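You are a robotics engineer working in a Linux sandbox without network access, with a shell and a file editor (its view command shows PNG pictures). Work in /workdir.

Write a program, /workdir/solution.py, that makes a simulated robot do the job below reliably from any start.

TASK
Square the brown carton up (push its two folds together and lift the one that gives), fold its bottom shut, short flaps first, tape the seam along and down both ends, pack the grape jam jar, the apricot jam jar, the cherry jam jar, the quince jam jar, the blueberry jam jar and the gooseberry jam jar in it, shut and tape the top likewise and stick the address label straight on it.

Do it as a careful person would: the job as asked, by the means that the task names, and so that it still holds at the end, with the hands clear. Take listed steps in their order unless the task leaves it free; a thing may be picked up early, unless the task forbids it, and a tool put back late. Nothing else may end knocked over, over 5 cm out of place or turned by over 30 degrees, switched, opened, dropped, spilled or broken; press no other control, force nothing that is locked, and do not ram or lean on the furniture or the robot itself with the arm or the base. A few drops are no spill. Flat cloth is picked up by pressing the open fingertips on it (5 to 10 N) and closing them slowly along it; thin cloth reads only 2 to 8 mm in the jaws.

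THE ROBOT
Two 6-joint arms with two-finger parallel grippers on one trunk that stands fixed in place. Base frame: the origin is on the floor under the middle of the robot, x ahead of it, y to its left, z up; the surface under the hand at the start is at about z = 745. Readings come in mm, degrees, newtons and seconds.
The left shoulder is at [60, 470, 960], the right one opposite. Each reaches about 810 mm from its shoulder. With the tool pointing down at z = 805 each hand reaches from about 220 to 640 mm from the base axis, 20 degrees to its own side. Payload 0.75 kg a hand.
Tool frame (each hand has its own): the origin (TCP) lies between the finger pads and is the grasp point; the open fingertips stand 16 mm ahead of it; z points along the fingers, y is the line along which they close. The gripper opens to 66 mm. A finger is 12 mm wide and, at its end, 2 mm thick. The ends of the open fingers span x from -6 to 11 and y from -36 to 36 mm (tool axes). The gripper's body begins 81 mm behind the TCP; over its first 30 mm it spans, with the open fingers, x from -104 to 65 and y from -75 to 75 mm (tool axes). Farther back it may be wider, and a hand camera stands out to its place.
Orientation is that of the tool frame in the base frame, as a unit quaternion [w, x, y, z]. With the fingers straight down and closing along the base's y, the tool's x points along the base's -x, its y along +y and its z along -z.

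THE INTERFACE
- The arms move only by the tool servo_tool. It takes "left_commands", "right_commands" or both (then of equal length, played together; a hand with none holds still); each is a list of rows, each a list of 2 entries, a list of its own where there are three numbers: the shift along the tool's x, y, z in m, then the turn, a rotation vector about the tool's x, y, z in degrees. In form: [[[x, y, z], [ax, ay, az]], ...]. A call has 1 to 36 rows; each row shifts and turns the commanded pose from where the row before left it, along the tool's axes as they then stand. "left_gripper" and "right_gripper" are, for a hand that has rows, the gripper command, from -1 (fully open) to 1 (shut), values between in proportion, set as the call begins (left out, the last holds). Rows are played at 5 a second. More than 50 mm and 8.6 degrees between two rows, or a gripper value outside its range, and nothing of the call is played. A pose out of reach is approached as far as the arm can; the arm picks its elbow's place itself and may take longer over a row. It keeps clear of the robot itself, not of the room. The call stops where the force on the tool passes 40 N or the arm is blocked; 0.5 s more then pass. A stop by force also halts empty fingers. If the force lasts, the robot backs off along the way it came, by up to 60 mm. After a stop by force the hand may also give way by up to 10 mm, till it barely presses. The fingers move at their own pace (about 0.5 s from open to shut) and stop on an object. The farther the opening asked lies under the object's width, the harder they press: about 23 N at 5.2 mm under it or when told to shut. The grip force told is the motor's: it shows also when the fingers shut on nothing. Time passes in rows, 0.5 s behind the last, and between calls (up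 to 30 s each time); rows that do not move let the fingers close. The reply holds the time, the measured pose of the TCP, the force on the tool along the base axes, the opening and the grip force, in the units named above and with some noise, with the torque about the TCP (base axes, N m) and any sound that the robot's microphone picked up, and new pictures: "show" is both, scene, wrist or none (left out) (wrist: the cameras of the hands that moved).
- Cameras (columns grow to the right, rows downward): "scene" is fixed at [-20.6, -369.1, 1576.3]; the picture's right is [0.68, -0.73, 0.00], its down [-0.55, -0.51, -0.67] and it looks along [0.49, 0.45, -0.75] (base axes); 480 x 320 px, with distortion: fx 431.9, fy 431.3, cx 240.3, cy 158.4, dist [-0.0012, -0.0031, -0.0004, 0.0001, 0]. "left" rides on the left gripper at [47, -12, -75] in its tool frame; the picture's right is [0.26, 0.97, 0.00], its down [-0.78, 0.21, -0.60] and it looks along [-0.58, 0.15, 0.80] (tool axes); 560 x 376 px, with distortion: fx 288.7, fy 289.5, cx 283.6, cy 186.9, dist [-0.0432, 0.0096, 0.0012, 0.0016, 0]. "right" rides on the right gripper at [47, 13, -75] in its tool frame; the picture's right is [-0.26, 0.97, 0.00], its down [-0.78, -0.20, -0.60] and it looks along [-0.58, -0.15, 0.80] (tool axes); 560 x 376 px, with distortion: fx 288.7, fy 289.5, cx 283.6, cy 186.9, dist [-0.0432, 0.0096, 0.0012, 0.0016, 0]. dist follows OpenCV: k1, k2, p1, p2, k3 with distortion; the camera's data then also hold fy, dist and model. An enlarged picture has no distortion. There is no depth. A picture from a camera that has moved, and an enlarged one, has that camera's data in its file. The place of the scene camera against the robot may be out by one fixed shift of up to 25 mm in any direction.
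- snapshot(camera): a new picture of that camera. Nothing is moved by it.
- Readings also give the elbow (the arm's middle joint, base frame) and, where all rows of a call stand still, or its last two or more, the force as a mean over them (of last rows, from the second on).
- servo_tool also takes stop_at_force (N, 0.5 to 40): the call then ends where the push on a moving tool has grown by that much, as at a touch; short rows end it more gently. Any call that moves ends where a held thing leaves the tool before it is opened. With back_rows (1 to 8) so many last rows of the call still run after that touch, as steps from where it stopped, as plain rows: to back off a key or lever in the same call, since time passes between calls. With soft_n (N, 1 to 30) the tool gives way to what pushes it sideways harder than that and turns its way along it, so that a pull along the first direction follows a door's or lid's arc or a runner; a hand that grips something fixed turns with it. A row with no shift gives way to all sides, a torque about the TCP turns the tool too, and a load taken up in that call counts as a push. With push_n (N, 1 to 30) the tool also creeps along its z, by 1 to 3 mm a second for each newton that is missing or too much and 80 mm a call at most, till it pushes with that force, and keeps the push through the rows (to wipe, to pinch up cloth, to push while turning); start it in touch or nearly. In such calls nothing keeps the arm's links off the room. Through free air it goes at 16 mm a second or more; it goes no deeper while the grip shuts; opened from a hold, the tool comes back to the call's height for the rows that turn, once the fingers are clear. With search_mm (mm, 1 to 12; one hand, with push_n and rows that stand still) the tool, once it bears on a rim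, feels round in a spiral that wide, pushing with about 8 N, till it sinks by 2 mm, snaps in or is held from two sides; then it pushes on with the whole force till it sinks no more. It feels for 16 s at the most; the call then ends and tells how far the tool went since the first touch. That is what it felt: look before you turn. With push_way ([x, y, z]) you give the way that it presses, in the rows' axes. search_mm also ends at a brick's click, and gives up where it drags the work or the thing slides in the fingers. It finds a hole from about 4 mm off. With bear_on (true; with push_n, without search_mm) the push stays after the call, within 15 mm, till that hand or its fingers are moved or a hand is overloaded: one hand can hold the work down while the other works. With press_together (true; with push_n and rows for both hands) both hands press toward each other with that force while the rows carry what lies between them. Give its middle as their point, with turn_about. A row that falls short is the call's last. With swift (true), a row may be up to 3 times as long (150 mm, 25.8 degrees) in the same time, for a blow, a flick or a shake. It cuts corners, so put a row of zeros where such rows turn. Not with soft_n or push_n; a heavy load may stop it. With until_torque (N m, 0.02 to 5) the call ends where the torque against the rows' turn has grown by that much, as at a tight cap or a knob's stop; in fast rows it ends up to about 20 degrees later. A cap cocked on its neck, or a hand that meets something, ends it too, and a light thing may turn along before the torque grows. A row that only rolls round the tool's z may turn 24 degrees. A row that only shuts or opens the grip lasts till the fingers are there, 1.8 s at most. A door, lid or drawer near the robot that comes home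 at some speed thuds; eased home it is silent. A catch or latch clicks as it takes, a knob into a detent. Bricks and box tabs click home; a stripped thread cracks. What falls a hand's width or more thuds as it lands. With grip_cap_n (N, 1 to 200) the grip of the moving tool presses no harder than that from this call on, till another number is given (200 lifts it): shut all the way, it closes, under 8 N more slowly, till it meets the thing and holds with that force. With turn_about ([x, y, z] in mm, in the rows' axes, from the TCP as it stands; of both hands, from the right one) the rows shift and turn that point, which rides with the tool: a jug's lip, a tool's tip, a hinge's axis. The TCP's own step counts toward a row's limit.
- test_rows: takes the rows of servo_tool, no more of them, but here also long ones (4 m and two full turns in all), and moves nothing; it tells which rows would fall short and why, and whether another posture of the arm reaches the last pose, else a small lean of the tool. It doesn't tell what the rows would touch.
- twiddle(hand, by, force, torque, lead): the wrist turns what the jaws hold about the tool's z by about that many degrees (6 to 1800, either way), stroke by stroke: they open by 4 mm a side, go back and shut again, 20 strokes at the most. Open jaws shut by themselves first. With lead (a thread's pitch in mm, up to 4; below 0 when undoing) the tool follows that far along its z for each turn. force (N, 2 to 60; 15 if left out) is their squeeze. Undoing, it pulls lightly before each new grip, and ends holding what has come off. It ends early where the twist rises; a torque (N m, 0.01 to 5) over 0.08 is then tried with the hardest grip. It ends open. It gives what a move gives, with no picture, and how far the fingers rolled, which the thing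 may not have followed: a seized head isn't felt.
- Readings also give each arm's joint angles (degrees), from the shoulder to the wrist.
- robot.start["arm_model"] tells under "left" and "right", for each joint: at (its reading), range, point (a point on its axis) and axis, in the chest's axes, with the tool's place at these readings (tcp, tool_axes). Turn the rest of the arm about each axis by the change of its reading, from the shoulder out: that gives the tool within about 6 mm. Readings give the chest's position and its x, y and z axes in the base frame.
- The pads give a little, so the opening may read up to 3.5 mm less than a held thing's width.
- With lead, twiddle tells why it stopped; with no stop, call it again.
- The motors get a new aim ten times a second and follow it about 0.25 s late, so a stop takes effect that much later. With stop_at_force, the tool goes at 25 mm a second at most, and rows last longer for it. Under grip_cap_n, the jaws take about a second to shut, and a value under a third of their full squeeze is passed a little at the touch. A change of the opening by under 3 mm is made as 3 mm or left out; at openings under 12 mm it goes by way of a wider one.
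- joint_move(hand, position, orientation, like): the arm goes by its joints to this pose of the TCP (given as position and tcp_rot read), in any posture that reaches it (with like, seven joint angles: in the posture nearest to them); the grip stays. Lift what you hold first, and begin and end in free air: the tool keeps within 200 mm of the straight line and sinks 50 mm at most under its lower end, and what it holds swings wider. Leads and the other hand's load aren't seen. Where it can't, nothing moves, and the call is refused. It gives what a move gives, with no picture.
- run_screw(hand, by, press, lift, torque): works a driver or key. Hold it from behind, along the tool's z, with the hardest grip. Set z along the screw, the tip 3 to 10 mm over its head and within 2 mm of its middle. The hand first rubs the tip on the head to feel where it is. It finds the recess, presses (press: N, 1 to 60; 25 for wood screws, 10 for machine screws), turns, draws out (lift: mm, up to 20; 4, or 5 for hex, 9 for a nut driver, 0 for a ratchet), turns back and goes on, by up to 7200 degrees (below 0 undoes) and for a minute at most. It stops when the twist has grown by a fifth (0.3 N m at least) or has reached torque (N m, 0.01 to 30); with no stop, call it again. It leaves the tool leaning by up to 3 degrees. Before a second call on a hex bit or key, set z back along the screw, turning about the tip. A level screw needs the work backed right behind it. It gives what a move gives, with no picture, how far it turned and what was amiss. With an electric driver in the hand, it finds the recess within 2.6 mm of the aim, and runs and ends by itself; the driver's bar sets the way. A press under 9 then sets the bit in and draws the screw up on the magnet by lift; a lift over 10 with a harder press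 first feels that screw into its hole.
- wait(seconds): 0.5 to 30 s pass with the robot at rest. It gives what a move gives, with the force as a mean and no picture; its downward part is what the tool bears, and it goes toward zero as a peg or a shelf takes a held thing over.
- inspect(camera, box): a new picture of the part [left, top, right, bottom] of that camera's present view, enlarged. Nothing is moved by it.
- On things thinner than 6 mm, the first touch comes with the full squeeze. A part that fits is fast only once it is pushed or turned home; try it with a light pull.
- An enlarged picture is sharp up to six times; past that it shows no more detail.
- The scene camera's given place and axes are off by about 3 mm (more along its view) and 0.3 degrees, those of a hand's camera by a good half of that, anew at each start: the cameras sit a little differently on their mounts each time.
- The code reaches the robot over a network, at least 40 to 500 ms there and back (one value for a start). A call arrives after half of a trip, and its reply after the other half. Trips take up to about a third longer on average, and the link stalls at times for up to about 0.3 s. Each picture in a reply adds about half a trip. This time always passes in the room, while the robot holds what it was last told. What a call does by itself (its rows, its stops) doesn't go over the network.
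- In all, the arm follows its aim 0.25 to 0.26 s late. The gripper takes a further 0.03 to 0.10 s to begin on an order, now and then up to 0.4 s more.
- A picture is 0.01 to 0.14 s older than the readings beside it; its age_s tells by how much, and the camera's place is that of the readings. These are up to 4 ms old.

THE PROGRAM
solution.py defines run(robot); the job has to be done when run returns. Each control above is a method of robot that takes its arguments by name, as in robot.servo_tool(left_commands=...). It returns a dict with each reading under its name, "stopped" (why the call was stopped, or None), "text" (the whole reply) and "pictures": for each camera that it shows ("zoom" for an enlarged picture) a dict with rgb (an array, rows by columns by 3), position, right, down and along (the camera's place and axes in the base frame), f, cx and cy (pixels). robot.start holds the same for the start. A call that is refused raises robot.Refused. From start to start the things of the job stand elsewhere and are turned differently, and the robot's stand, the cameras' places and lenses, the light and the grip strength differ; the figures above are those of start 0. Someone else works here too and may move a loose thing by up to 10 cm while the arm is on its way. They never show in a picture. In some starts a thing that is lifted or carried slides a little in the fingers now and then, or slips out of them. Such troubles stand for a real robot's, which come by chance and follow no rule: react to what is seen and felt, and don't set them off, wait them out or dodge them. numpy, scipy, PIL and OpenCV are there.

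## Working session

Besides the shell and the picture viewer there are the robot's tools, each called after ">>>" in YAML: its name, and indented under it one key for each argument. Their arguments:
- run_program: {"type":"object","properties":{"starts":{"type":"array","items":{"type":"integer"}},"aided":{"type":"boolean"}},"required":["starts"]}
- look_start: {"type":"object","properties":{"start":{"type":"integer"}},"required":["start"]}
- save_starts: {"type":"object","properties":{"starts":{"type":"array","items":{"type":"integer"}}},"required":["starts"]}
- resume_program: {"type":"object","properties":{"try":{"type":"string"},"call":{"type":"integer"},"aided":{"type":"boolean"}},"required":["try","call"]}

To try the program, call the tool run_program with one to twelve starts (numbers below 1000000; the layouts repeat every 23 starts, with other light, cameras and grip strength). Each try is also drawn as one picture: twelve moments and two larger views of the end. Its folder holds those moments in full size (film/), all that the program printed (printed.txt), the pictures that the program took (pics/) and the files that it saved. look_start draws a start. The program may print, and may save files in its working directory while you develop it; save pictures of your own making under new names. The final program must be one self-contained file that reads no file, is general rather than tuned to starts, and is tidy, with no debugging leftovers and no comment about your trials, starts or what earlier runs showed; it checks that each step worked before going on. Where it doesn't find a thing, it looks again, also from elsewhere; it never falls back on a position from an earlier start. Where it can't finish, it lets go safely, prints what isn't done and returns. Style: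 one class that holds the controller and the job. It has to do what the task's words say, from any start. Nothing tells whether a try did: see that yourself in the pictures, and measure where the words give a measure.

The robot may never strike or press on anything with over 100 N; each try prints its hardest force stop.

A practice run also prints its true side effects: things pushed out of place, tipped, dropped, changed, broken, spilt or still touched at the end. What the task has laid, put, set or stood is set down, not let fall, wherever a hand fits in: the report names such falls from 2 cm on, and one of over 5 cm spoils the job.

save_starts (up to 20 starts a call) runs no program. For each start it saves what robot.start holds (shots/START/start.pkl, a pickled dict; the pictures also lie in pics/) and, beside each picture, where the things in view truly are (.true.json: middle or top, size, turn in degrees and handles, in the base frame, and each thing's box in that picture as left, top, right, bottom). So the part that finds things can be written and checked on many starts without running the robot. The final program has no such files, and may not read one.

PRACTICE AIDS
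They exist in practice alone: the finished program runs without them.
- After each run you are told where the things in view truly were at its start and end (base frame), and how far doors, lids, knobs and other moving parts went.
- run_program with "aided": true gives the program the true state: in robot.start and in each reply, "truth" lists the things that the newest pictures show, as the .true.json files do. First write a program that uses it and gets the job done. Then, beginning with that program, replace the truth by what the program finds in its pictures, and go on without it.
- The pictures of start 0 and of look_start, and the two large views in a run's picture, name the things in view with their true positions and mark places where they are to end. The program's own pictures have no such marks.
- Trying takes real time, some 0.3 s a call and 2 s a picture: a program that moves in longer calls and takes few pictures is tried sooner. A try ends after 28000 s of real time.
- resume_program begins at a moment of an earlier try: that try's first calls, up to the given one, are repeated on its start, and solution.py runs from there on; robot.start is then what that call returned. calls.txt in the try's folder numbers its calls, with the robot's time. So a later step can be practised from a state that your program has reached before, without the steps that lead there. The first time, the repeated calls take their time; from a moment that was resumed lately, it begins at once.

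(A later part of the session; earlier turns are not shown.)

```bash
cd /workdir && cat p3_ctl.py p4_vis.py
```

```text
class Packer:
    """The controller of both arms, the camera work and the job.

    Whatever goes wrong in a step raises RuntimeError; the step is then tried anew from a fresh look.
    """

    def __init__(self, robot):
        self.robot, self.last = robot, robot.start
        self.arm = dict(AS_READ)
        self.errors = {hand: np.zeros(14) for hand in HANDS}
        self.load = {hand: NO_LOAD for hand in HANDS}
        self.command, self.q, self.slack, self.push = {}, {}, {}, {}
        self.things = {"unseen": [block((0, -900, 0), (900, 900, TABLE + 110)),
                                  block((0, -320, 0), (20, 320, 400), vec(590, 0, TABLE), rot(EY, 20))]}
        self.box = self.gun = self.gun_home = self.grasp = self.label = None
        self.jars = {}
        for hand in HANDS:
            self.resync(hand)

    # ------------------------------------------------------------------ arm control

    def call(self, tool, **arguments):
        reply = getattr(self.robot, tool)(**arguments)
        if "left_position" in reply:
            self.last = reply
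        return reply

    def read_pose(self, hand):
        w, x, y, z = self.last[hand + "_tcp_rot"]
        return vec(*self.last[hand + "_position"]), Rotation.from_quat([x, y, z, w]).as_matrix()

    def read_joints(self, hand):
        q = np.delete(vec(*self.last[hand + "_joint angles"]), 2)
        exact = ik(AS_READ[hand], self.read_pose(hand), q)
        return q if exact is None or abs(exact - q).max() > 1 else exact

    def measured(self, hand):
        """Where the tool truly is."""
        return fk(self.arm[hand], self.read_joints(hand) + self.errors[hand][:6])

    def aim(self, hand):
        """Where the tool was last meant to be."""
        return fk(self.arm[hand], self.q[hand])

    def lag(self, hand, spot=TIP):
        """How far a point of the tool is from where it was meant to be."""
        (p, R), (p0, R0) = self.measured(hand), self.aim(hand)
        return p + R @ spot - p0 - R0 @ spot

    def resync(self, hand):
        """Take the present pose as the commanded one, as the robot does after a stop."""
        self.command[hand] = self.read_pose(hand)
        self.q[hand] = self.read_joints(hand) + self.errors[hand][:6]
        self.slack[hand], self.push[hand] = np.zeros(6), np.r_[0, 0, 0, TIP]

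    def motor_pose(self, hand):
        """The pose to command so that the soft joints come to their aim against gravity, friction and the push."""
        give = sag(self.arm[hand], self.q[hand], self.load[hand], self.push[hand])
        drag = (FRICTION + FRICTION_OF_LOAD * abs(give)) * self.slack[hand]
        return fk(AS_READ[hand], self.q[hand] - give + drag - self.errors[hand][:6])

    def check(self, reply, hands):
        short = [hand for hand in hands if f"{hand} hand out of reach" in reply["text"]]
        for hand in HANDS if reply["stopped"] else short:
            self.resync(hand)
        if reply["stopped"] or short:
            raise RuntimeError(reply["stopped"] or f"the {short[0]} hand fell short")

    def play(self, paths, grips=None, pushes=None, **options):
        """Move the hands through their lists of poses together, let them come to rest, and tell what was heard.

        On the way each hand's push goes over to the one given: a force and, if not the fingertips, its place.
        """
        count, plans, heard = max(len(poses) for poses in paths.values()), {}, ""
        for hand, poses in paths.items():
            angles = follow(self.arm[hand], poses, self.q[hand])
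            if angles is None or margin(angles - self.errors[hand][:6]) < 1.5:
                raise RuntimeError(f"the {hand} hand can't reach its place")
            angles = [self.q[hand], *angles] + [angles[-1]] * (count + 2 - len(poses))
            slack, old, plans[hand] = self.slack[hand], self.push[hand], []
            new = np.r_[(pushes or {}).get(hand, old), TIP][:6]
            for k, (before, q) in enumerate(zip(angles, angles[1:])):
                slack = np.clip(slack + (q - before) / 0.15, -1, 1)
                plans[hand].append((q, slack, old + (new - old) * min(1, (k + 1) / count)))
            plans[hand].append((angles[-1], np.zeros(6), new))
        for first in range(0, count + 3, 36):
            arguments = dict(options)
            for hand, plan in plans.items():
                rows = arguments[hand + "_commands"] = []
                for self.q[hand], self.slack[hand], self.push[hand] in plan[first:first + 36]:
                    (p0, R0), (p, R) = self.command[hand], self.motor_pose(hand)
                    share = 1 / max(1, np.linalg.norm(p - p0) / 49, np.linalg.norm(rotvec(R0.T @ R)) / 8.5)
                    shift, turn = share * (p - p0), share * rotvec(R0.T @ R)
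                    rows.append([(shift @ R0 / 1000).tolist(), turn.tolist()])
                    self.command[hand] = p0 + shift, R0 @ rot(turn)
                if hand in (grips or {}):
                    arguments[hand + "_gripper"] = float(1 - np.clip(grips[hand], 0, 66) / 33)
            reply = self.call("servo_tool", **arguments)
            self.check(reply, paths)
            heard += str(reply.get("heard", ""))
        return heard

    def move(self, hand, *waypoints, step=20.0, turn=6.0, about=TIP, grip=None, push=None, **options):
        poses = line(self.aim(hand), waypoints or [self.aim(hand)] * 2, step, turn, about)
        return self.play({hand: poses}, None if grip is None else {hand: grip},
                         None if push is None else {hand: np.r_[push, about]}, **options)

    def move_both(self, makers, *keys, step=12.0, grip=None, pushes=None):
        """Both hands go in step through the poses that their makers give for the keys."""
        paths = {hand: [self.aim(hand)] for hand in HANDS}
        for key in keys:
            legs = {hand: line(paths[hand][-1], [makers[hand](*key)], step) for hand in HANDS}
            count = max(len(leg) for leg in legs.values())
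            for hand, leg in legs.items():
                (p0, R0), (p, R) = paths[hand][-1], leg[-1]
                paths[hand] += [tips_at((p0 + R0 @ TIP) * (1 - t) + (p + R @ TIP) * t, R0 @ rot(rotvec(R0.T @ R), t))
                                for t in np.arange(1, count + 1) / count]
        self.play({hand: poses[1:] for hand, poses in paths.items()},
                  None if grip is None else dict.fromkeys(HANDS, grip), pushes)

    def shift(self, hand, by, **options):
        return self.move(hand, moved(self.aim(hand), by), **options)

    def grip(self, hand, width, **options):
        self.move(hand, grip=width, **options)
        return self.last[hand + "_gripper_width"]

    def settle(self, hand, within=1.2):
        """In free air, close up on the aim."""
        for _ in range(4):
            if np.linalg.norm(self.lag(hand)) < within:
                return
            error = self.q[hand] - self.read_joints(hand) - self.errors[hand][:6]
            self.slack[hand] = np.sign(error) * (abs(error) * LEVERS > within / 4)
            self.play({hand: [self.aim(hand)]})

    def bear(self, hand, force, spot=TIP, most=12.0):
        """Press with the force, and tell how far from the aim the surface was met; the aim goes there."""
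        way, total = unit(force), 0.0
        self.move(hand, push=force, about=spot)
        for _ in range(3):
            further = np.clip(total + self.lag(hand, spot) @ way, -most, most) - total
            if abs(further) < 1.5:
                break
            self.shift(hand, further * way, step=3)
            total += further
        return total * way

    def swing(self, hand, q):
        """Go straight to these joint angles, by the joints."""
        before = self.q[hand]
        self.q[hand], self.slack[hand], self.push[hand] = q, np.zeros(6), np.r_[0, 0, 0, TIP]
        position, axes = self.motor_pose(hand)
        x, y, z, w = Rotation.from_matrix(axes).as_quat().tolist()
        try:
            reply = self.call("joint_move", hand=hand, position=position.tolist(), orientation=[w, x, y, z],
                              like=np.insert(q - self.errors[hand][:6], 2, 0).tolist())
        except self.robot.Refused:
            self.q[hand] = before
            return False
        self.command[hand] = position, axes
        self.check(reply, [hand])
        if abs(self.read_joints(hand) + self.errors[hand][:6] - q).max() > 15:
            self.q[hand] = ik(self.arm[hand], self.aim(hand), self.read_joints(hand))
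            raise RuntimeError(f"the {hand} arm came into another posture")
        return True

    # ------------------------------------------------------------------ planning

    def fixed(self, *but):
        """Blocks round everything on the table but the carton and the things named."""
        return [PLATFORM] + [b for name, blocks in self.things.items() if name not in but for b in blocks]

    def other_arm(self, hand):
        other = HANDS[hand == "left"]
        return arm_blocks(self.arm[other], self.q[other])

    def around(self, hand):
        """Blocks round all that a hand has to keep clear of on its way."""
        return self.fixed() + self.other_arm(hand) + ([] if self.box is None else plates(self.box))

    def suits(self, hand, poses, blocks=None, width=66.0, q=None):
        """How well a path suits the arm (below 0: not at all), and its joint angles in the best posture."""
        arm = self.arm[hand]
        if any(ik(arm, pose) is None for pose in poses):
            return -999.0, None
        poses = line(poses[0], poses, 35, 12)
        firsts = [ik(arm, poses[0], flip=flip) for flip in (0, 1)] if q is None else [q]
        angles = max((follow(arm, poses, first) for first in firsts), key=comfort)
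        value, blocks = comfort(angles), self.fixed() if blocks is None else blocks
        if value > -15 and blocks:
            value = min(value, min(clearance(arm, q, blocks, width) for q in angles) - 3)
        return value, angles

    def choose(self, hand, maker, options, keys, blocks=None, width=66.0):
        """The maker of poses bound to the option that suits the arm at the keys, and how well it does."""
        def score(option):
            return self.suits(hand, [maker(*option, *key) for key in keys], blocks, width)[0]

        option, value = best(options, score)
        self.note("choose", hand, round(value), option)
        return partial(maker, *option or ()), value

    def plan(self, hand, *arguments, **options):
        maker, value = self.choose(hand, *arguments, **options)
        if value < -8:
            raise RuntimeError(f"the {hand} hand has no room")
        return maker

    def room(self, hand, q, blocks):
        """The distance of the arm and its load from the blocks."""
        room, points = clearance(self.arm[hand], q, blocks), self.load[hand][2]
        if len(points):
            p, R = fk(self.arm[hand], q)
            room = min(room, gaps(p + points @ R.T, blocks).min())
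        return room

    def route(self, hand, goal):
        """Joint angles by way of which the arm gets to the goal through free air."""
        arm, start = self.arm[hand], self.q[hand]
        blocks = self.around(hand) + [TABLE_TOP]
        ends = [(q, self.room(hand, q, blocks)) for q in (start, goal)]

        def free(a, b):
            return all(self.room(hand, q, blocks) >= min(30, *[room - 3 + abs(q - end).max() / 2 for end, room in ends])
                       for q in np.linspace(a, b, 3 + int(abs(b - a).max() / 3))[1:-1])

        def exits(q):
            pose = fk(arm, q)
            ways = [ik(arm, moved(backed(pose, back), up * EZ), q)
                    for up, back in ((70, 0), (50, 50), (0, 80), (150, 0), (130, 80))]
            return [[]] + [[way] for way in ways if margin(way) > 6 and free(q, way)]

        if free(start, goal):
            return [goal]
        random = np.random.default_rng(0)
        pairs = sorted(product(exits(start), exits(goal)), key=lambda pair: len(pair[0] + pair[1]))
        for attempt in range(len(pairs) + 600):
            (out, back), between = pairs[attempt % len(pairs)], []
            if attempt >= len(pairs):
                share = random.random(6) if attempt % 2 else random.random()
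                q = start + (goal - start) * share + random.normal([0, -15, -10, 0, 0, 0], [15, 15, 15, 20, 20, 20])
                if margin(q) < 8 or abs(q[4]) < 12 or q[2] < 30 or self.room(hand, q, blocks) < 30:
                    continue
                between = [q]
            legs = (out or [start]) + between + (back or [goal])
            if all(free(a, b) for a, b in zip(legs, legs[1:])):
                return out + between + back + [goal]
        raise RuntimeError(f"the {hand} arm finds no free way")

    def go(self, hand, *poses):
        """Travel through free air to the first pose, in the posture that suits all of them best."""
        value, angles = self.suits(hand, poses, [])
        if value < -10:
            raise RuntimeError(f"the {hand} hand can't reach its place")
        legs = self.route(hand, angles[0])
        while legs:
            if self.swing(hand, legs[0]):
                legs.pop(0)
            elif abs(legs[0] - self.q[hand]).max() > 8:
                legs.insert(0, (legs[0] + self.q[hand]) / 2)
            else:
                raise RuntimeError(f"the {hand} arm finds no free way")

    def go_both(self, makers, keys):
        for hand in HANDS:
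            self.go(hand, *[makers[hand](*key) for key in keys])

    def park(self, hand):
        """Take the hand aside, to where its camera overlooks the middle of the table."""
        pose = looking(vec(360, 0, TABLE + 80), 78 * SIDE[hand], 45, 520)
        if np.linalg.norm(self.aim(hand)[0] - pose[0]) > 20:
            self.go(hand, pose)
        if self.last[hand + "_gripper_width"] < 60:
            self.grip(hand, 66)

    # ------------------------------------------------------------------ cameras

    def view(self, hand):
        """A new picture of a hand's camera, with the camera put where it truly is."""
        picture = self.call("snapshot", camera=hand)["pictures"][hand]
        axes = Rotation.from_matrix(np.c_[picture["right"], picture["down"], picture["along"]]).as_matrix()
        p, R = self.read_pose(hand)
        view = {key: picture[key] for key in ("rgb", "f", "fy", "cx", "cy", "dist")}
        view.update(hand=hand, q=self.read_joints(hand), in_tool=((picture["position"] - p) @ R, R.T @ axes),
                    clear=clear_of_fingers(picture["rgb"]))
        view["C"], view["R"] = camera_pose(view, self.errors[hand])
        return view

    def survey(self):
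        """Pictures of the whole table from both hands, in varied postures."""
        stations = [(350, 420, 1070, 0, 15, 0), (420, 560, 1080, 75, 8, 0), (340, 240, 1060, 25, 15, 0),
                    (330, 190, 1050, 95, 0, 0), (250, 310, 960, 110, 30, -40), (430, 140, 920, 0, -20, -30),
                    (290, 20, 1030, -10, 40, 50), (400, 40, 980, -80, 40, 50), (280, 290, 1040, -30, 40, 30)]
        views = []
        for hand in HANDS:
            self.park(hand)
        for hand, s in SIDE.items():
            for x, y, z, yaw, pitch, roll in stations:
                self.go(hand, (vec(x, -s * y, z), down(s * yaw, pitch, s * roll)))
                views.append(self.view(hand))
            self.park(hand)
        return views

    def calibrate(self, views, pairs, rays, blocks=()):
        """Find the errors of both arms and their cameras that make all views agree.

        The marks that the pairs of rays go to lie on the table or on top of the blocks.
        """
        spread = np.tile([2, 0.4, 0.4, 3, 3, 3, 1.8, 1.8, 1.8, 0.18, 0.18, 0.18, 0.2, 0.2], 2)

        def on_table(x):
            errors = dict(zip(HANDS, x.reshape(2, -1)))
            C, R = (np.array(a)[pairs] for a in zip(*[camera_pose(view, errors[view["hand"]]) for view in views]))
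            ways = np.einsum("nkij,nkj->nki", R, rays)
            ways /= -ways[..., 2:]
            return C + ways * (C[..., 2:] - TABLE), ways

        def misfit(x):
            gap, parallax = (a[:, 0, :2] - a[:, 1, :2] for a in on_table(x))
            return (gap - heights[:, None] * parallax).ravel()

        x, heights = np.concatenate([self.errors[hand] for hand in HANDS]), np.zeros(len(pairs))
        places, ways = on_table(x)
        for height in np.arange(0, 78, 0.5) if blocks else ():
            heights[gaps((places - height * ways).mean(1), blocks) <= 0.25] = height
        for scale in (4, 2, 1.5, 1, 1, 1, 1) if blocks else (30, 15, 8, 5, 4, 3, 3):
            r = misfit(x)
            J = np.array([misfit(x + d) - r for d in np.eye(len(x)) * 1e-3]).T / 1e-3
            weighted = J.T * (0.1 / (scale**2 + (r * r).reshape(-1, 2).sum(1).repeat(2)))
            x = x - np.linalg.solve(weighted @ J + np.diag(spread**-2), weighted @ r + x / spread**2)
        self.note("calibrated", len(pairs), np.median(abs(misfit(x))).round(2), x.reshape(2, -1).round(2).tolist())
        if blocks and np.median(abs(misfit(x))) > 1.2:
            raise RuntimeError("the pictures don't agree")
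        for hand, errors in zip(HANDS, x.reshape(2, -1)):
            self.q[hand] = self.q[hand] + (errors - self.errors[hand])[:6]
            self.errors[hand], self.arm[hand] = errors, arm_at(hand, errors[12:])
        for view in views:
            view["C"], view["R"] = camera_pose(view, self.errors[view["hand"]])

    def look(self, hand, target, yaws, rises=(57, 66, 48), distances=(360, 400, 320)):
        """A view of the target from the first of these directions that suits the arm."""
        options = [(target, yaw, rise, distance) for distance in distances for rise in rises for yaw in yaws]
        self.go(hand, self.plan(hand, looking, options, [()], self.around(hand))())
        if self.last[hand + "_gripper_width"] < 60:
            self.grip(hand, 66)
        return self.view(hand)

    def find_carton(self, *guesses, hands=HANDS):
        """Look at the carton, which should be in one of these states, from above and aside."""
        guesses = guesses or [self.box]
        self.box = guesses[0]
        for hand in hands:
            self.park(hand)
        self.track([self.view(hand) for hand in hands], guesses)

    def confirm(self, *hands):
        """Just before a touch: is the carton still where it was seen?"""
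        before = self.box
        self.track([self.view(hand) for hand in hands or HANDS], [before])
        if abs(self.box - before)[:3].max() > 6:
            raise RuntimeError("the carton has moved")
```

```bash
cd /workdir && sed -n 1,340p p5_job.py
```

```text
    # ------------------------------------------------------------------ setting the carton up

    def site(self, points, x, y, enough=40):
        """A place near this one where the points that belong to it keep well clear of everything."""
        places = [vec(x + dx, y + dy) for dx in range(-10, 21, 5) for dy in range(-60, 36, 5)]
        return max(places, key=lambda place: min(gaps(points(place), self.fixed()).min(), enough)
                   - 0.2 * np.linalg.norm(place - vec(x, y)))

    def at_work(self, state):
        """The carton upright where both hands have room to work on it, and the right arm can run the gun along it."""
        def placed(place):
            return changed(state, place, WORK_YAW + place[1] / 10, 0)

        def points(place):
            return np.r_[outline(placed(place)), skin([block((-135, -32, 0), (140, 32, 60), *carton_pose(placed(place)))])]

        return placed(self.site(points, 335, 10, 14))

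    def opening(self, state):
        """The hand that hooks the flat in this state, its poses and the pinning hand's, and how well all that suits."""
        value, side = gaps(outline(state), self.fixed()).min() + 4, 1 if state[1] > 0 else -1
        if value < 0:
            return None, None, None, value - 50
        hooks, pins = HANDS[::side]
        hook, hook_room = self.choose(hooks, partial(hooking, side), product((-35, -15), (45, 55, 65)),
                                      [(state, 0, 10), (state, 0), (state, 40), (state, 90)])
        pin, pin_room = self.choose(pins, partial(pinning, side, state),
                                    product((45, 35), (0, -15, 15, -30, 30, 45), (1, -1)),
                                    [(145, 30), (140, 0), (100, 0)], width=0)
        return side, hook, pin, min(value, hook_room, pin_room, self.standing_up(changed(state, skew=39))[1])

    def lay_out(self):
        """Slide the flat to where both hands can work on it, its folds near and far."""
        places = [changed(self.box, vec(x, side * y) + 170 * heading(side * yaw)[:2], side * yaw)
                  for x, y, yaw, side in product((198, 212), range(15, 96, 10), (0, 5, 10, 15), (1, -1))]
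        places.sort(key=lambda state: abs(abs(state[1]) - 55) + 3 * abs(abs(state[2]) - 4) + abs(state[0] - 368)
                    + 0.3 * abs(state[1] - self.box[1]))
        goal, value = best(places, lambda state: self.opening(state)[-1], enough=8)
        self.note("GOAL", goal[:3], round(value))
        for _ in range(7):
            if abs(wrap(self.box[2])) < 20 and self.opening(self.box)[-1] > min(3, value - 3):
                return
            self.slide(goal)
        raise RuntimeError("the flat carton won't slide into place")

    def way_to_slide(self, goal):
        """Search for a way to slide the flat to the goal; gives the first grip on it and the states that it passes."""
        start, cell = self.box, vec(14, 14, 8)
        target = np.r_[goal[:2] - start[:2], wrap(goal[2] - start[2])] / cell
        grips = [(facing, left, right) for facing in (0, 90, 180, 270) for left in range(-70, 136, 34)
                 for right in (left, left - 34, left + 34) if max(abs(left), abs(right)) < (136 if facing % 180 else 75)]

        def state(node):
            return start + np.r_[cell * node, np.zeros(10)]

        @cache
        def free(node):
            return gaps(outline(state(node)), self.fixed()).min()

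        @cache
        def fits(node, hand, facing, along):
            return best((-1, 1), lambda roll: self.suits(hand, [squeezing(hand, facing, along, roll, state(node), 6)])[0])[1]

        def room(node, grip):
            if free(node) < min(3, free((0, 0, 0))) or sin(state(node)[2] + grip[0]) < 0.1:
                return -99
            return min(max(free(node), 0), *[fits(node, hand, grip[0], along) for hand, along in zip(HANDS, grip[1:])])

        queue, seen = [(0, 0, (((0, 0, 0), grip),)) for grip in grips], set()
        while queue and len(seen) < 30000:
            _, cost, way = heappop(queue)
            node, grip = way[-1]
            if way[-1] in seen or seen.add(way[-1]) or room(node, grip) < -4:
                continue
            if abs(node - target).max() <= 0.5:
                leg = [state(node) for node, _ in takewhile(lambda part: part[1] == way[0][1], way)]
                self.note("WAY", len(seen), round(cost), [(state(n)[:3].round().tolist(), g) for (n, g), (_, h) in zip(way, way[1:] + ((0, 0),)) if g != h])
                return way[0][1], leg[1:-1] + [goal] if len(leg) == len(way) else leg[1:]
            cost += max(0, 8 - room(node, grip)) / 3 + abs(grip[1] - grip[2]) / 200
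            moves = [(tuple(a + b for a, b in zip(node, by)), grip, np.linalg.norm(by))
                     for by in product((-1, 0, 1), repeat=3)]
            for near, other, length in moves + [(node, other, 6) for other in grips if node != (0, 0, 0)]:
                heappush(queue, (cost + length + 3 * np.linalg.norm(near - target), cost + length, (*way, (near, other))))
        raise RuntimeError("the hands have no room round the flat carton")

    def slide(self, goal):
        """Squeeze the flat between both hands, and slide it as far toward the goal as one grip allows."""
        start, (grip, path) = self.box, self.way_to_slide(goal)
        for count in range(len(path), 0, -1):
            path = path[:count]
            found = [self.choose(hand, partial(squeezing, hand, grip[0], along), [(-1,), (1,)],
                                 [(state, 6) for state in (start, *path)]) for hand, along in zip(HANDS, grip[1:])]
            if min(value for _, value in found) > -6:
                break
        hands = {hand: maker for hand, (maker, _) in zip(HANDS, found)}
        self.go_both(hands, [(start, 10, 40), (path[-1],)])
        self.confirm()

        def squeeze(state, force):
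            return {hand: SIDE[hand] * force * heading(state[2] + grip[0]) for hand in HANDS}

        self.move_both(hands, (start, 9, 12), (start, 9), grip=66, step=8)
        self.move_both(hands, (start, -2), step=2, pushes=squeeze(start, 7))
        self.move_both(hands, *[(state, -2) for state in path], step=8, pushes=squeeze(path[-1], 7))
        self.move_both(hands, (path[-1], 8), step=3, pushes=squeeze(start, 0))
        self.move_both(hands, (path[-1], 15, 50))
        self.find_carton(path[-1], start)

    def open_up(self):
        """Pin the flat's lower side down, push the far fold against the pin and lift it."""
        self.lay_out()
        flat, (_, u, v) = self.box, ground(self.box)
        side, hooking_at, pin = self.opening(flat)[:3]
        (hooks, pins), pull, hook = HANDS[::side], unit(u + 0.28 * side * v), partial(hooking_at, flat)
        self.go(pins, pin(145, 30), pin(100, 0))
        self.go(hooks, moved(hook(0, 10), 40 * EZ), hook(90))
        self.confirm()
        self.move(pins, pin(140, 8), grip=0)
        self.move(pins, pin(140, -7), step=2)
        level = self.lag(pins)[2] - 7
        self.note("table", round(level, 1))
        self.move(pins, pin(140, level + 5.5), pin(126, level + 5.5), step=2)
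        self.settle(pins, 1)
        self.move(pins, pin(114, level + 5.5), pin(111, level + 3), pin(108, level - 1), step=2)
        self.note("landed", round(self.lag(pins)[2] - 1, 1))
        self.move(pins, pin(108, level + 2), push=-10 * EZ)
        self.track([self.view(hooks)], [flat])
        hook = partial(hooking_at, self.box)
        self.move(hooks, moved(hook(0, 10), 12 * EZ), hook(0, 10), step=4, grip=66)
        self.move(hooks, hook(0), step=3, push=-4 * pull)
        self.move(hooks, hook(6), hook(12), step=4)
        self.note_state()
        self.move(pins, pin(100, level + 2), step=3, push=4 * side * v - 10 * EZ)
        self.play({hand: [self.aim(hand)] * 3 for hand in HANDS}, pushes={pins: 5 * pull - 25 * EZ, hooks: -10 * pull})
        self.move(hooks, hook(18, 0, 136), hook(25, 0, 136), step=4)
        self.note_state()
        self.move(hooks, *[hook(angle, 3, 130) for angle in range(30, 91, 5)], step=12)
        self.note_state()
        self.move(hooks, *[hook(angle, 3, 130) for angle in range(85, 34, -5)], hook(35, 25), step=15, push=0 * EZ)
        self.move(pins, pin(100, level + 10), pin(145, 30), push=0 * EZ)
        self.find_carton(changed(flat, flat[:2] - 15 * u[:2], skew=39), flat)
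        if self.box[4] < 20:
            raise RuntimeError("the carton stays flat")

    def standing_up(self, lying):
        """The right hand's poses that stand the lying tube up with its folds left and right, and how well they suit."""
        upright = [changed(lying, 0, 90 - diagonal(skew)[1], 0, skew) for skew in (lying[4], 90, 135)]
        points = outline(*upright)
        end = changed(upright[0], self.site(lambda place: points + vec(*place, 0), 345, 40))
        option, value = best(product((-65, -80), (0, -15, 15), (25, 35), (1, -1)),
                             lambda o: self.suits("right", carrying(lying, end, 90, 2, *o))[0])
        return (option and carrying(lying, end, 90, 2, *option), end), value

    def carry(self, hand, poses, end):
        """Take the carton by a flap and set it down in another state."""
        if not poses:
            raise RuntimeError(f"the {hand} hand can't reach the flap")
        self.go(hand, *poses)
        self.confirm()
        self.move(hand, poses[1], step=15, grip=66)
        if not 0.8 < self.grip(hand, 0) < 9:
            raise RuntimeError("the jaws missed the flap")
        self.move(hand, *poses[2:-2])
        self.move(hand, poses[-2], step=3)
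        self.note_state()
        self.grip(hand, 30)
        self.move(hand, poses[-1])
        self.find_carton(end)

    def stand_up(self):
        self.carry("right", *self.standing_up(self.box)[0])

    def turn_to(self, place, yaw):
        """Lift the upright carton a little by a long flap, and set it down at this place and yaw, or halfway there."""
        start = self.box
        turns = sorted((wrap(yaw - start[2]), wrap(yaw + 180 - start[2])), key=abs)
        options = [(hand, changed(start, place, start[2] + share * turn), 35, flap, along, lean, 0, roll)
                   for share in (1, 0.5) for turn in turns if abs(turn) < 125 for lean in (0, 15, -15)
                   for along in (0, -40, 40) for hand in HANDS for flap in (2, 0) for roll in (1, -1)]
        (hand, *option), _ = best(options, lambda o: self.suits(o[0], carrying(start, *o[1:]))[0], 6)
        self.note("TURN", hand, option[0][:3], option[1:], round(_))
        self.carry(hand, carrying(start, *option), option[0])

    def square_up(self):
        """Squeeze the two folds toward each other, farther each time, until the tube springs back square."""
        farthest = 142
        for _ in range(4):
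            if self.box[4] > 85:
                return
            if abs(wrap(2 * (self.box[2] + diagonal(self.box[4])[1] - 90))) > 12:
                self.turn_to(self.box[:2], 90 - diagonal(self.box[4])[1])
            place, skew = self.box[:2], self.box[4]
            hands = {hand: partial(cradling, hand, place) for hand in HANDS}
            self.go_both(hands, [(skew, 70), (skew,), (150,)])
            self.confirm()
            self.move_both(hands, (skew, 5), grip=26, step=15)
            self.move_both(hands, *[(angle, -4) for angle in np.linspace(skew, farthest, 12)], step=10)
            self.note_state()
            self.call("wait", seconds=6)
            self.move_both(hands, *[(angle,) for angle in np.linspace(farthest, 80, 7)], (80, 40), step=10)
            self.find_carton(changed(self.box, yaw=90 - diagonal(90)[1], skew=90))
            farthest = farthest + 5
        raise RuntimeError("the carton won't stay square")

    def centre(self):
        """Set the open carton where both hands and the tape gun have room."""
        for _ in range(3):
            goal = self.at_work(self.box)
            if np.linalg.norm(self.box[:2] - goal[:2]) < 10 and abs(wrap(2 * (self.box[2] - goal[2]))) < 3:
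                return
            self.turn_to(goal[:2], goal[2])

    # ------------------------------------------------------------------ flaps

    def upright(self):
        """The upright carton's middle, and the ways along it (away from the robot) and across it."""
        if abs(wrap(self.box[2] - WORK_YAW)) > 90:
            self.box = np.r_[self.box[:2], wrap(self.box[2] + 180), self.box[3:5],
                             np.roll(self.box[5:].reshape(2, 4), 2, 1).ravel()]
        return carton_pose(self.box)[0], *ground(self.box)[1:]

    def start_short_flap(self, flap):
        """Take an upright short flap in the jaws and roll it inward; unlike a push, that doesn't shift the carton."""
        self.upright()
        first, blocks = self.box[5 + flap], self.fixed() + plates(self.box)[4:7:2]

        def rolling(hand, along, lean, roll, angle, back=0):
            return backed(pinching(self.box, flap, angle, 25, along, lean, roll), back)

        def score(option):
            poses = [rolling(*option, *key) for key in ((first, 70), (first,), (25,), (48,))]
            return self.suits(option[0], poses, blocks, 30)[0]

        option, value = best(product(HANDS[::2 - flap], (0, 15, -15), (0, 10, -10, 20, -20), (1, -1)), score, 6)
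        self.note("START", option, round(value))
        hand, roll = option[0], partial(rolling, *option)
        self.go(hand, roll(first, 70), roll(48))
        self.confirm()
        self.move(hand, roll(first), step=15, grip=44)
        self.grip(hand, 0)
        self.move(hand, *map(roll, np.linspace(first, 48, 10)), push=-6 * EZ)
        self.note_state()
        self.move(hand, *map(roll, (40, 32, 24)), push=0 * EZ)
        self.grip(hand, 30)
        self.move(hand, roll(22, 75))
        self.find_carton(changed(self.box, upper=np.where(np.arange(4) == flap, 24, self.box[5:9])), self.box)

    def crease_short_flaps(self, deepest):
        """Fold each short flap in beyond level while the other hand backs the carton, and let it spring back."""
        for flap in (1, 3):
            self.upright()
            if self.box[5 + flap] < 15:
                self.start_short_flap(flap)
        M, u, _ = self.upright()
        first = {"left": self.box[8], "right": self.box[6]}
        options = list(product((20, 30), (0, 10, -10, 20, -20, 30, -30), (1, -1)))
        hands = {hand: self.plan(hand, partial(folding, M, -SIDE[hand] * u, False, 44, 0), options,
                                 [(first[hand], 95, 18), (0, 15), (45, 50), (90, 50), (deepest, 50)]) for hand in HANDS}
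        for hand in HANDS:
            self.go(hand, hands[hand](first[hand], 95, 18), hands[hand](90, 50))
        self.confirm()
        self.play({hand: line(self.aim(hand), [hands[hand](first[hand], 55, out) for out in (18, 4)], 12)
                   for hand in HANDS}, dict.fromkeys(HANDS, 44))
        for hand in HANDS:
            sweep = [hands[hand](angle, 54) for angle in np.linspace(first[hand], deepest, 9)]
            self.move(hand, *sweep, *sweep[:1:-1], step=12)
        self.move_both(hands, (20, 95, 10))
        self.find_carton(changed(self.box, upper=(self.box[5], 55, self.box[7], 55)))
        if min(self.box[6], self.box[8]) < 30:
            raise RuntimeError("a short flap stays up")

    def hold_short_flaps(self):
        """The open right hand holds both short flaps down, one under each finger; returns its pose over them."""
        M, u, v = self.upright()
        left = partial(folding, M, u, False, 0, 20, 35, 0, 1)
        right = partial(folding, M, -u, False, 66, 15, 0, -14, -1)
        self.go("left", left(20, 85), left(90, 42))
        self.go("right", right(30, 90), right(92, 66), moved(right(92, 67), 60 * EZ))
        self.confirm()
        self.move("left", left(45, 50), left(70, 44), left(93, 42), step=12, grip=0)
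        self.move("right", right(35, 55), right(45, 52), right(70, 52), right(92, 54), step=12, grip=66)
        self.move("right", moved(right(92, 69), -3 * EZ), step=5, push=-6 * EZ)
        self.move("left", left(70, 44), left(45, 50), left(10, 95, 10), step=12)
        self.box = changed(self.box, upper=(self.box[5], 90, self.box[7], 90))
        self.note_state()
        return moved(right(92, 67), 70 * EZ)

    def start_long_flap(self, empty):
        """The left hand folds its long flap over the short ones; gives the poses by which it lets go again.

        The empty carton would slide away from a push, so there the jaws take the flap and roll it.
        """
        (M, _, v), beside = self.upright(), self.fixed() + self.other_arm("left")
        if empty:
            roll = self.plan("left", lambda along, lean, roll, angle: pinching(self.box, 2, angle, 16, along, lean, roll),
                             product((-70, -55), (55, 45), (1, -1)), [(0,), (25,), (45,)], beside)
            self.go("left", backed(roll(0), 70), roll(65))
            self.move("left", roll(0), step=15, grip=40)
            self.grip("left", 0)
            self.move("left", *map(roll, range(5, 46, 5)), push=-8 * EZ)
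            return [roll(55), roll(65)], [roll(55), roll(45), roll(35)], backed(roll(30), 70)
        push = self.plan("left", partial(creeping, M, -v), product((-60, -75), (50, 35, 65), (-1, 1)),
                         [(0, 95, 25), (0, 58), (48, 52), (65, 52)], beside, 0)
        self.go("left", push(0, 95, 25), push(65, 52))
        self.move("left", push(0, 62, 20), step=12, grip=0)
        self.move("left", *[push(angle, 60) for angle in (0, 8, 15, 22, 30)], push(40, 55), push(48, 52), step=8)
        return [push(65, 52)], [push(45, 55), push(25, 60)], push(10, 95, 10)

    def shut_flaps(self, empty):
        """Shut the upper flaps, short ones first; the left hand ends astride the seam and holds them."""
        self.crease_short_flaps(115 if empty else 106)
        above = self.hold_short_flaps()
        M, u, v = self.upright()
        onward, back, away = self.start_long_flap(empty)
        self.note_state()
        self.move("right", above, step=12, push=0 * EZ)
        self.move("left", *onward, step=8, push=-12 * EZ * empty)
        self.box = changed(self.box, upper=(self.box[5], 90, 65, 90))
        self.note_state()

        def pushing(middle, side, roll, angle, radius, out=0):
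            return folding(M, v, True, 0, np.interp(angle, (60, 90), (middle, -45)), 30, side, roll, angle, radius, out)

        right = self.plan("right", pushing, product((15, 0, -15), (0, 10, -10, 20, -20, 30, -30), (-1, 1)),
                          [(0, 95, 30), (0, 50), (45, 50), (90, 50)], self.fixed() + self.other_arm("right"), 0)
        self.go("right", right(0, 95, 30), right(90, 50))
        self.move("right", right(0, 60, 20), step=12, grip=0)
        self.move("right", *[right(angle, 61) for angle in (0, 8, 15, 22, 30)], right(45, 55), right(60, 52), step=8)
        self.note_state()
        self.move("right", right(75, 50), right(90, 48), step=8, push=-15 * EZ)
        self.note_state()
        self.move("left", *back, step=8, push=0 * EZ)
        self.grip("left", 30)
        self.move("left", away)
        self.box = changed(self.box, upper=(85, 90, 32, 90))
        self.note_state()

        def astride(along, side, roll, angle, radius, out=0):
            return creeping(M, -v, along, side, roll, angle, radius, out - 33, 0)
```

```bash
cd /workdir && sed -n 341,660p p5_job.py
```

```text
        left = self.plan("left", astride, product((-15, -25), (50, 40, 60), (-1, 1)), [(0, 100, 5), (30, 52), (90, 38)],
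                         self.fixed() + self.other_arm("left"))
        self.go("left", left(0, 100, 5), left(90, 38))
        self.grip("left", 66)
        self.move("left", left(10, 55), left(30, 52), left(45, 48), left(60, 44), step=10)
        self.move("left", left(75, 41), left(90, 38), step=6, push=-25 * EZ)
        self.note_state()
        self.move("right", right(70, 55), moved(right(60, 55), 60 * EZ - 50 * v), step=12, push=0 * EZ)
        self.find_carton(changed(self.box, upper=SHUT), hands=["right"])
        if self.box[5:9].min() < 80:
            raise RuntimeError("a flap has sprung open")

    # ------------------------------------------------------------------ tape

    def holding_gun(self, place, axes, spot=np.zeros(3)):
        """The right hand's pose that has this spot of the gun at the place, and the gun's axes so."""
        point, R = self.grasp
        return place + axes @ (point - spot), axes @ R

    def raising_gun(self, place, axes):
        """The pose that holds the gun above this place with its nose up, which keeps the wrist from going straight."""
        return self.holding_gun(place + 70 * EZ, axes @ rot(EY, -18))

    def take_gun(self):
        """Take the tape gun by its handle, and see how it sits in the jaws."""
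        self.grasp = vec(48, 0, -7), down(0, -34)
        self.find_gun()
        pose = self.holding_gun(*self.gun)
        self.go("right", backed(pose, 70), pose)
        self.move("right", backed(pose, 35), grip=56)
        self.confirm_gun()
        self.settle("right", 1.5)
        self.move("right", pose, step=10)
        if not 14 < self.grip("right", 0) < 28:
            raise RuntimeError("the jaws missed the tape gun")
        self.things.pop("gun")
        self.carry_gun()
        self.shift("right", 30 * EZ, step=6)
        self.move("right", self.raising_gun(*self.gun))
        self.see_grasp()

    def carry_gun(self):
        point, R = self.grasp
        self.load["right"] = GUN_MASS, (GUN_CENTRE - point) @ R, (skin(GUN, 30) - point) @ R

    def put_gun(self):
        pose = self.holding_gun(*self.gun_home)
        self.go("right", self.raising_gun(*self.gun_home), moved(pose, 25 * EZ), pose)
        self.move("right", moved(pose, 25 * EZ))
        self.move("right", pose, step=4)
        self.load["right"] = NO_LOAD
        self.move("right", pose, pose, pose)
        self.grip("right", 56)
        self.move("right", moved(backed(pose, 60), 20 * EZ))
        self.lay_gun(*self.gun_home)

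    def lay_gun(self, place, axes):
        self.gun = place, axes
        self.things["gun"] = [(place + axes @ middle, axes, half) for middle, _, half in GUN]

    def run_tape(self):
        """Roll tape up the far wall, along the seam and down the near wall, and cut it there."""
        M, u, v = self.upright()
        top, spot = M + (HINGE[0] + BOARD / 2) * EZ, (ROLLER - self.grasp[0]) @ self.grasp[1]
        heard = []

        def at(along, height, tilt):
            return self.holding_gun(top + along * u + height * EZ, gun_axes(u, tilt), ROLLER)

        def roll(*keys, step=6, push=None):
            heard.append(self.move("right", *[at(*key) for key in keys], step=step, turn=3, about=spot,
                                   push=None if push is None else push[0] * u + push[1] * EZ))
            self.note_roller(top, u)

        self.go("right", at(135, 50, -19), at(135, -40, -19), at(0, 12, -25), at(-115, -50, -50))
        self.note_gun()
        roll((135, -40, -19), step=15)
        roll((121, -40, -19), (116, -40, -19), step=3)
        top += self.bear("right", -7 * u, spot)
        roll((116, -10, -19), step=5)
        roll((116, 4, -19), (109, 16, -19), step=4, push=(-1, 0))
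        roll((92, 17, -19), (92, 12, -19), step=4, push=(0, 0))
        top += self.bear("right", -12 * EZ, spot)
        roll((50, 12, -19), step=8)
        self.hold_aside(M, u, v)
        roll((-40, 12, -25), (-95, 12, -40), step=10)
        roll((-108, 12, -45), step=4, push=(-2, -8))
        roll((-122, 8, -48), (-126, -4, -51), step=4, push=(0, 0))
        roll((-122, -14, -55), (-116, -14, -55), step=2)
        top += self.bear("right", 6 * u, spot, 6)
        roll((-116, -40, -55), step=4)
        roll((-115, -42, -48), (-114, -42, -36))
        roll((-126, -38, -36), push=(0, 0))
        roll((-136, -10, -36), (-140, 30, -30))
        self.note("heard", heard)
        self.shift("left", 60 * EZ, push=0 * EZ)

    def hold_aside(self, M, u, v):
        """The left hand leaves the seam and holds the carton down beside it."""
        def pressing(roll, height):
            return tips_at(M + 52 * v - 15 * u + (HINGE[0] + 5 + height) * EZ, frame(slant(-v, 45), y=roll * u))

        side = self.plan("left", pressing, [(1,), (-1,)], [(50,), (0,)])
        self.move("left", *[moved(self.aim("left"), by) for by in (15 * EZ, 60 * EZ - 30 * u + 60 * v)],
                  step=12, push=0 * EZ)
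        self.go("left", side(50), side(0))
        self.move("left", side(0), step=8)
        self.move("left", side(-1), side(-1), push=-25 * EZ)

    def close_end(self, empty):
        self.find_carton()
        self.shut_flaps(empty)
        self.mark("shut%d" % empty)
        self.tape_end()

    def tape_end(self):
        self.take_gun()
        self.run_tape()
        self.put_gun()
        self.find_carton()

    # ------------------------------------------------------------------ turning over

    def righting(self, lying):
        """A hand and its poses that stand the carton from its side on its shut end, and how well they suit."""
        end, walls = self.at_work(lying), plates(lying)[:4]

        def score(option):
            poses = carrying(lying, end, 5, 2, 0, *option[1:])
            return min(self.suits(option[0], poses, width=50)[0], self.suits(option[0], poses[:2], walls, 50)[0] + 10)

        option, value = best(product(HANDS, (30, 15, 0, -15, -30), (30, 22), (1, -1)), score)
        self.note("righting", option, round(value))
        return option and (option[0], carrying(lying, end, 5, 2, 0, *option[1:]), end), value

    def tip_over(self):
        """Lift the carton by its end walls near an upper edge, and lay it on its side as it swings round."""
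        M, _, v = self.upright()
        yaw, corner = self.box[2], M - 56 * v + 34 * EZ

        def lying(x, y, turned):
            return carton(x, y, turned, 90, 180 - self.box[4], lower=SHUT)

        def keys(x, y, turned):
            end, across = vec(x, y, TABLE + 129.5) + 34 * heading(turned + 90), heading(turned + 90)
            return [(corner + 40 * EZ, yaw, -25, 15), (corner, yaw, -25, 8), (corner, yaw, -25, 0),
                    (corner + 25 * EZ, yaw, -25, 0), (end - 80 * across + 80 * EZ, turned, -25, 0)] + [
                (end - 80 * (1 - t) * across + 80 * (1 - t**1.6) * EZ, turned, 15 - 25 * t, 0)
                for t in np.linspace(0, 1, 7)] + [(end, turned, -10, 4), (end + 50 * EZ, turned, -20, 20)]

        def planned(*place):
            return {hand: self.choose(hand, partial(tipping, hand), [(1,), (-1,)], keys(*place)) for hand in HANDS}

        def score(place):
            value = gaps(outline(lying(*place)), self.fixed()).min()
            if value > 0:
                value = min(value, *[found[1] for found in planned(*place).values()])
            return min(value, self.righting(lying(*place))[1]) if value > 0 else value - 20

        places = sorted(product((380, 365, 395, 350), range(-55, 86, 20), (-60, -50, -70, -80)),
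                        key=lambda place: abs(place[0] - 380) + abs(place[1] - M[1] - 5) + 2 * abs(place[2] + 60))
        place, value = best(places, score, enough=6)
        self.note("TIP", place, round(value))
        hands, path = {hand: found[0] for hand, found in planned(*place).items()}, keys(*place)
        self.go_both(hands, path)
        self.confirm()
        for first, last, step, force in ((1, 2, 12, 0), (2, 3, 2, 7), (3, 4, 6, 7), (4, 5, 10, 7), (5, 12, 10, 7),
                                         (12, 13, 1, 0), (13, 14, 12, 0)):
            self.move_both(hands, *path[first:last], step=step, grip=66,
                           pushes={hand: -SIDE[hand] * force * heading(path[first][1]) for hand in HANDS})
            self.note_state()
        self.find_carton(lying(*place), self.box)
        if self.box[3] < 45:
            raise RuntimeError("the carton hasn't tipped")

    def right_up(self):
        found, value = self.righting(self.box)
        if value < -8:
            raise RuntimeError("no hand reaches the lying carton's flap")
        self.carry(*found)

    # ------------------------------------------------------------------ packing

    def spread_flaps(self):
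        """Bend the short flaps outward, to make room for the hand."""
        self.upright()

        def rolling(flap, lean, roll, angle, back=0):
            return backed(pinching(self.box, flap, angle, 29, 0, lean, roll), back)

        hands = {hand: self.plan(hand, partial(rolling, 2 - SIDE[hand]), product((0, -15, 15, -30, 30), (1, -1)),
                                 [(0, 60), (0,), (-25,), (-55,), (-30, 50)]) for hand in HANDS}
        self.go_both(hands, [(0, 60), (-55,)])
        self.confirm()
        self.move_both(hands, (0,), grip=44)
        self.move_both(hands, (0,), (0,), (0,), grip=0)
        self.move_both(hands, *[(-angle,) for angle in range(5, 56, 5)], pushes=dict.fromkeys(HANDS, -3 * EZ))
        self.move_both(hands, *[(-angle,) for angle in range(50, 29, -5)], pushes=dict.fromkeys(HANDS, 0 * EZ))
        self.move_both(hands, (-30,), (-30,), grip=30)
        self.move_both(hands, (-30, 55))
        self.find_carton(changed(self.box, upper=(0, -27, 0, -27)))

    def pack(self, name):
        """Lift a jar off its board and stand it in its place in the carton."""
        along, across = SLOTS[JARS.index(name)]
        self.find_jar(name)
        others = self.fixed(name)

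        def slot(height):
            M, u, v = self.upright()
            R = rot(u, 10 * across) @ rot(v, -11 * along) @ frame(-EZ, x=-across * v)
            place = M + np.interp(height, (105, 170), (62 * along, 31 * along - 31)) * u + 31 * across * v
            return tips_at(vec(*place[:2], TABLE + (7.5 if along else 3.5) + JAR_HEIGHT - 14 + height), R)

        def jar(turn, height):
            return tips_at(vec(*self.jars[name], LID_LEVEL - 14 + height), rot(EZ, turn) @ slot(0)[1])

        def poses(turn):
            return [jar(turn, 45), jar(turn, 0), jar(turn, 170), slot(170), slot(105), slot(0)]

        turn, _ = best(sorted(range(-170, 181, 10), key=abs), lambda turn: self.suits("left", poses(turn), others)[0], 6)
        self.go("left", *poses(turn))
        self.grip("left", 66)
        self.confirm_jar(name)
        self.move("left", jar(turn, 20))
        self.settle("left")
        self.move("left", jar(turn, 0), step=8)
        if not 40 < self.grip("left", 0) < 56:
            raise RuntimeError(f"the jaws missed the {name} jam jar")
        self.things.pop(name)
        self.load["left"] = 0.15, vec(0, 0, 30), NO_LOAD[2]
        self.move("left", jar(turn, 20), step=8)
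        self.move("left", jar(turn, 170), slot(170), step=30)
        self.track([self.view("right")], [self.box])
        self.move("left", slot(105))
        self.settle("left")
        self.move("left", slot(15), step=12)
        self.move("left", slot(-2), step=4)
        self.load["left"] = NO_LOAD
        self.grip("left", 57)
        self.move("left", slot(105), slot(150), step=15)
        self.note_jars()

    # ------------------------------------------------------------------ label

    def stick_label(self):
        """Peel the label off its feeder, lay it along the carton's top and wipe it down."""
        M, u, v = self.upright()
        line_of_label = M + (HINGE[0] + BOARD / 2) * EZ - 25 * v
        self.find_label()
        middle, way = self.label

        def taking(turn, roll, along, height):
            R = frame(slant(rot(EZ, turn) @ way, 65), x=roll * np.cross(EZ, way))
            return tips_at(middle + (along - LABEL_LENGTH / 2) * way + height * EZ, R)

        def laying(turn, roll, along, height):
            R = rot(v, 5) @ rot(EZ, yaw_of(u) - yaw_of(way)) @ taking(turn, roll, 0, 0)[1]
            return tips_at(line_of_label + along * u + height * EZ, R)

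        def wiping(roll, along, height):
            return tips_at(line_of_label + along * u + (height + 2) * EZ, frame(slant(-v, 30), y=roll * v))

        def score(option):
            poses = [taking(*option, *key) for key in ((-40, 15), (13, 0), (25, 95))]
            return min(self.suits("right", poses, self.fixed("feeder") + plates(self.box), 30)[0],
                       self.suits("right", [laying(*option, -18, 110), laying(*option, -85, 30)], width=30)[0])

        option, value = best(product((30, 15, 0, 45, -15, 60), (1, -1)), score)
        self.note("LABEL", option, round(value))
        take, lay = partial(taking, *option), partial(laying, *option)
        wipe = self.plan("left", wiping, [(1,), (-1,)], [(50, 90), (45, 0), (-50, 0)], width=0)
        self.go("right", take(-40, 15), take(13, 0), take(25, 95))
        self.move("right", take(-15, 3), step=10, grip=26)
        self.confirm_label()
        self.settle("right")
        self.move("right", take(13, 0), step=6)
        self.grip("right", 0)
        self.move("right", take(13, 15), take(16, 35), take(22, 60), take(25, 95), step=5)
        self.note_label()
        self.go("left", wipe(50, 110), wipe(45, 0), wipe(-50, 0))
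        self.go("right", lay(-18, 110), lay(-41, 24))
        self.move("right", lay(-18, 80))
        self.move("right", *[lay(*key) for key in ((-18, 62), (-27, 50), (-36, 36), (-41, 24))], step=5)
        self.move("left", wipe(45, 12), grip=0)
        self.move("left", wipe(45, -1), step=4, push=-8 * EZ)
        self.move("left", wipe(10, -1), step=8)
        self.grip("right", 14)
        self.move("right", lay(-55, 22), lay(-85, 35), step=5)
        self.shift("right", 60 * EZ - 80 * EY)
        self.move("left", wipe(-50, -1), step=8)
        self.shift("left", 100 * EZ, push=0 * EZ)
        self.note_label()

    # ------------------------------------------------------------------ the job

    def steps(self):
        return [("finding the things", self.find_things),
                ("opening the carton", self.open_up),
                ("standing it up", self.stand_up),
                ("squaring it", self.square_up),
                ("placing it", self.centre),
                ("shutting and taping its bottom", partial(self.close_end, True)),
                ("laying it on its side", self.tip_over),
                ("turning it over", self.right_up),
                ("placing it for packing", self.centre),
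                ("spreading its flaps", self.spread_flaps),
                *[(f"packing the {name} jam jar", partial(self.pack, name)) for name in JARS],
                ("shutting and taping its top", partial(self.close_end, False)),
                ("sticking the label on", self.stick_label)]
```

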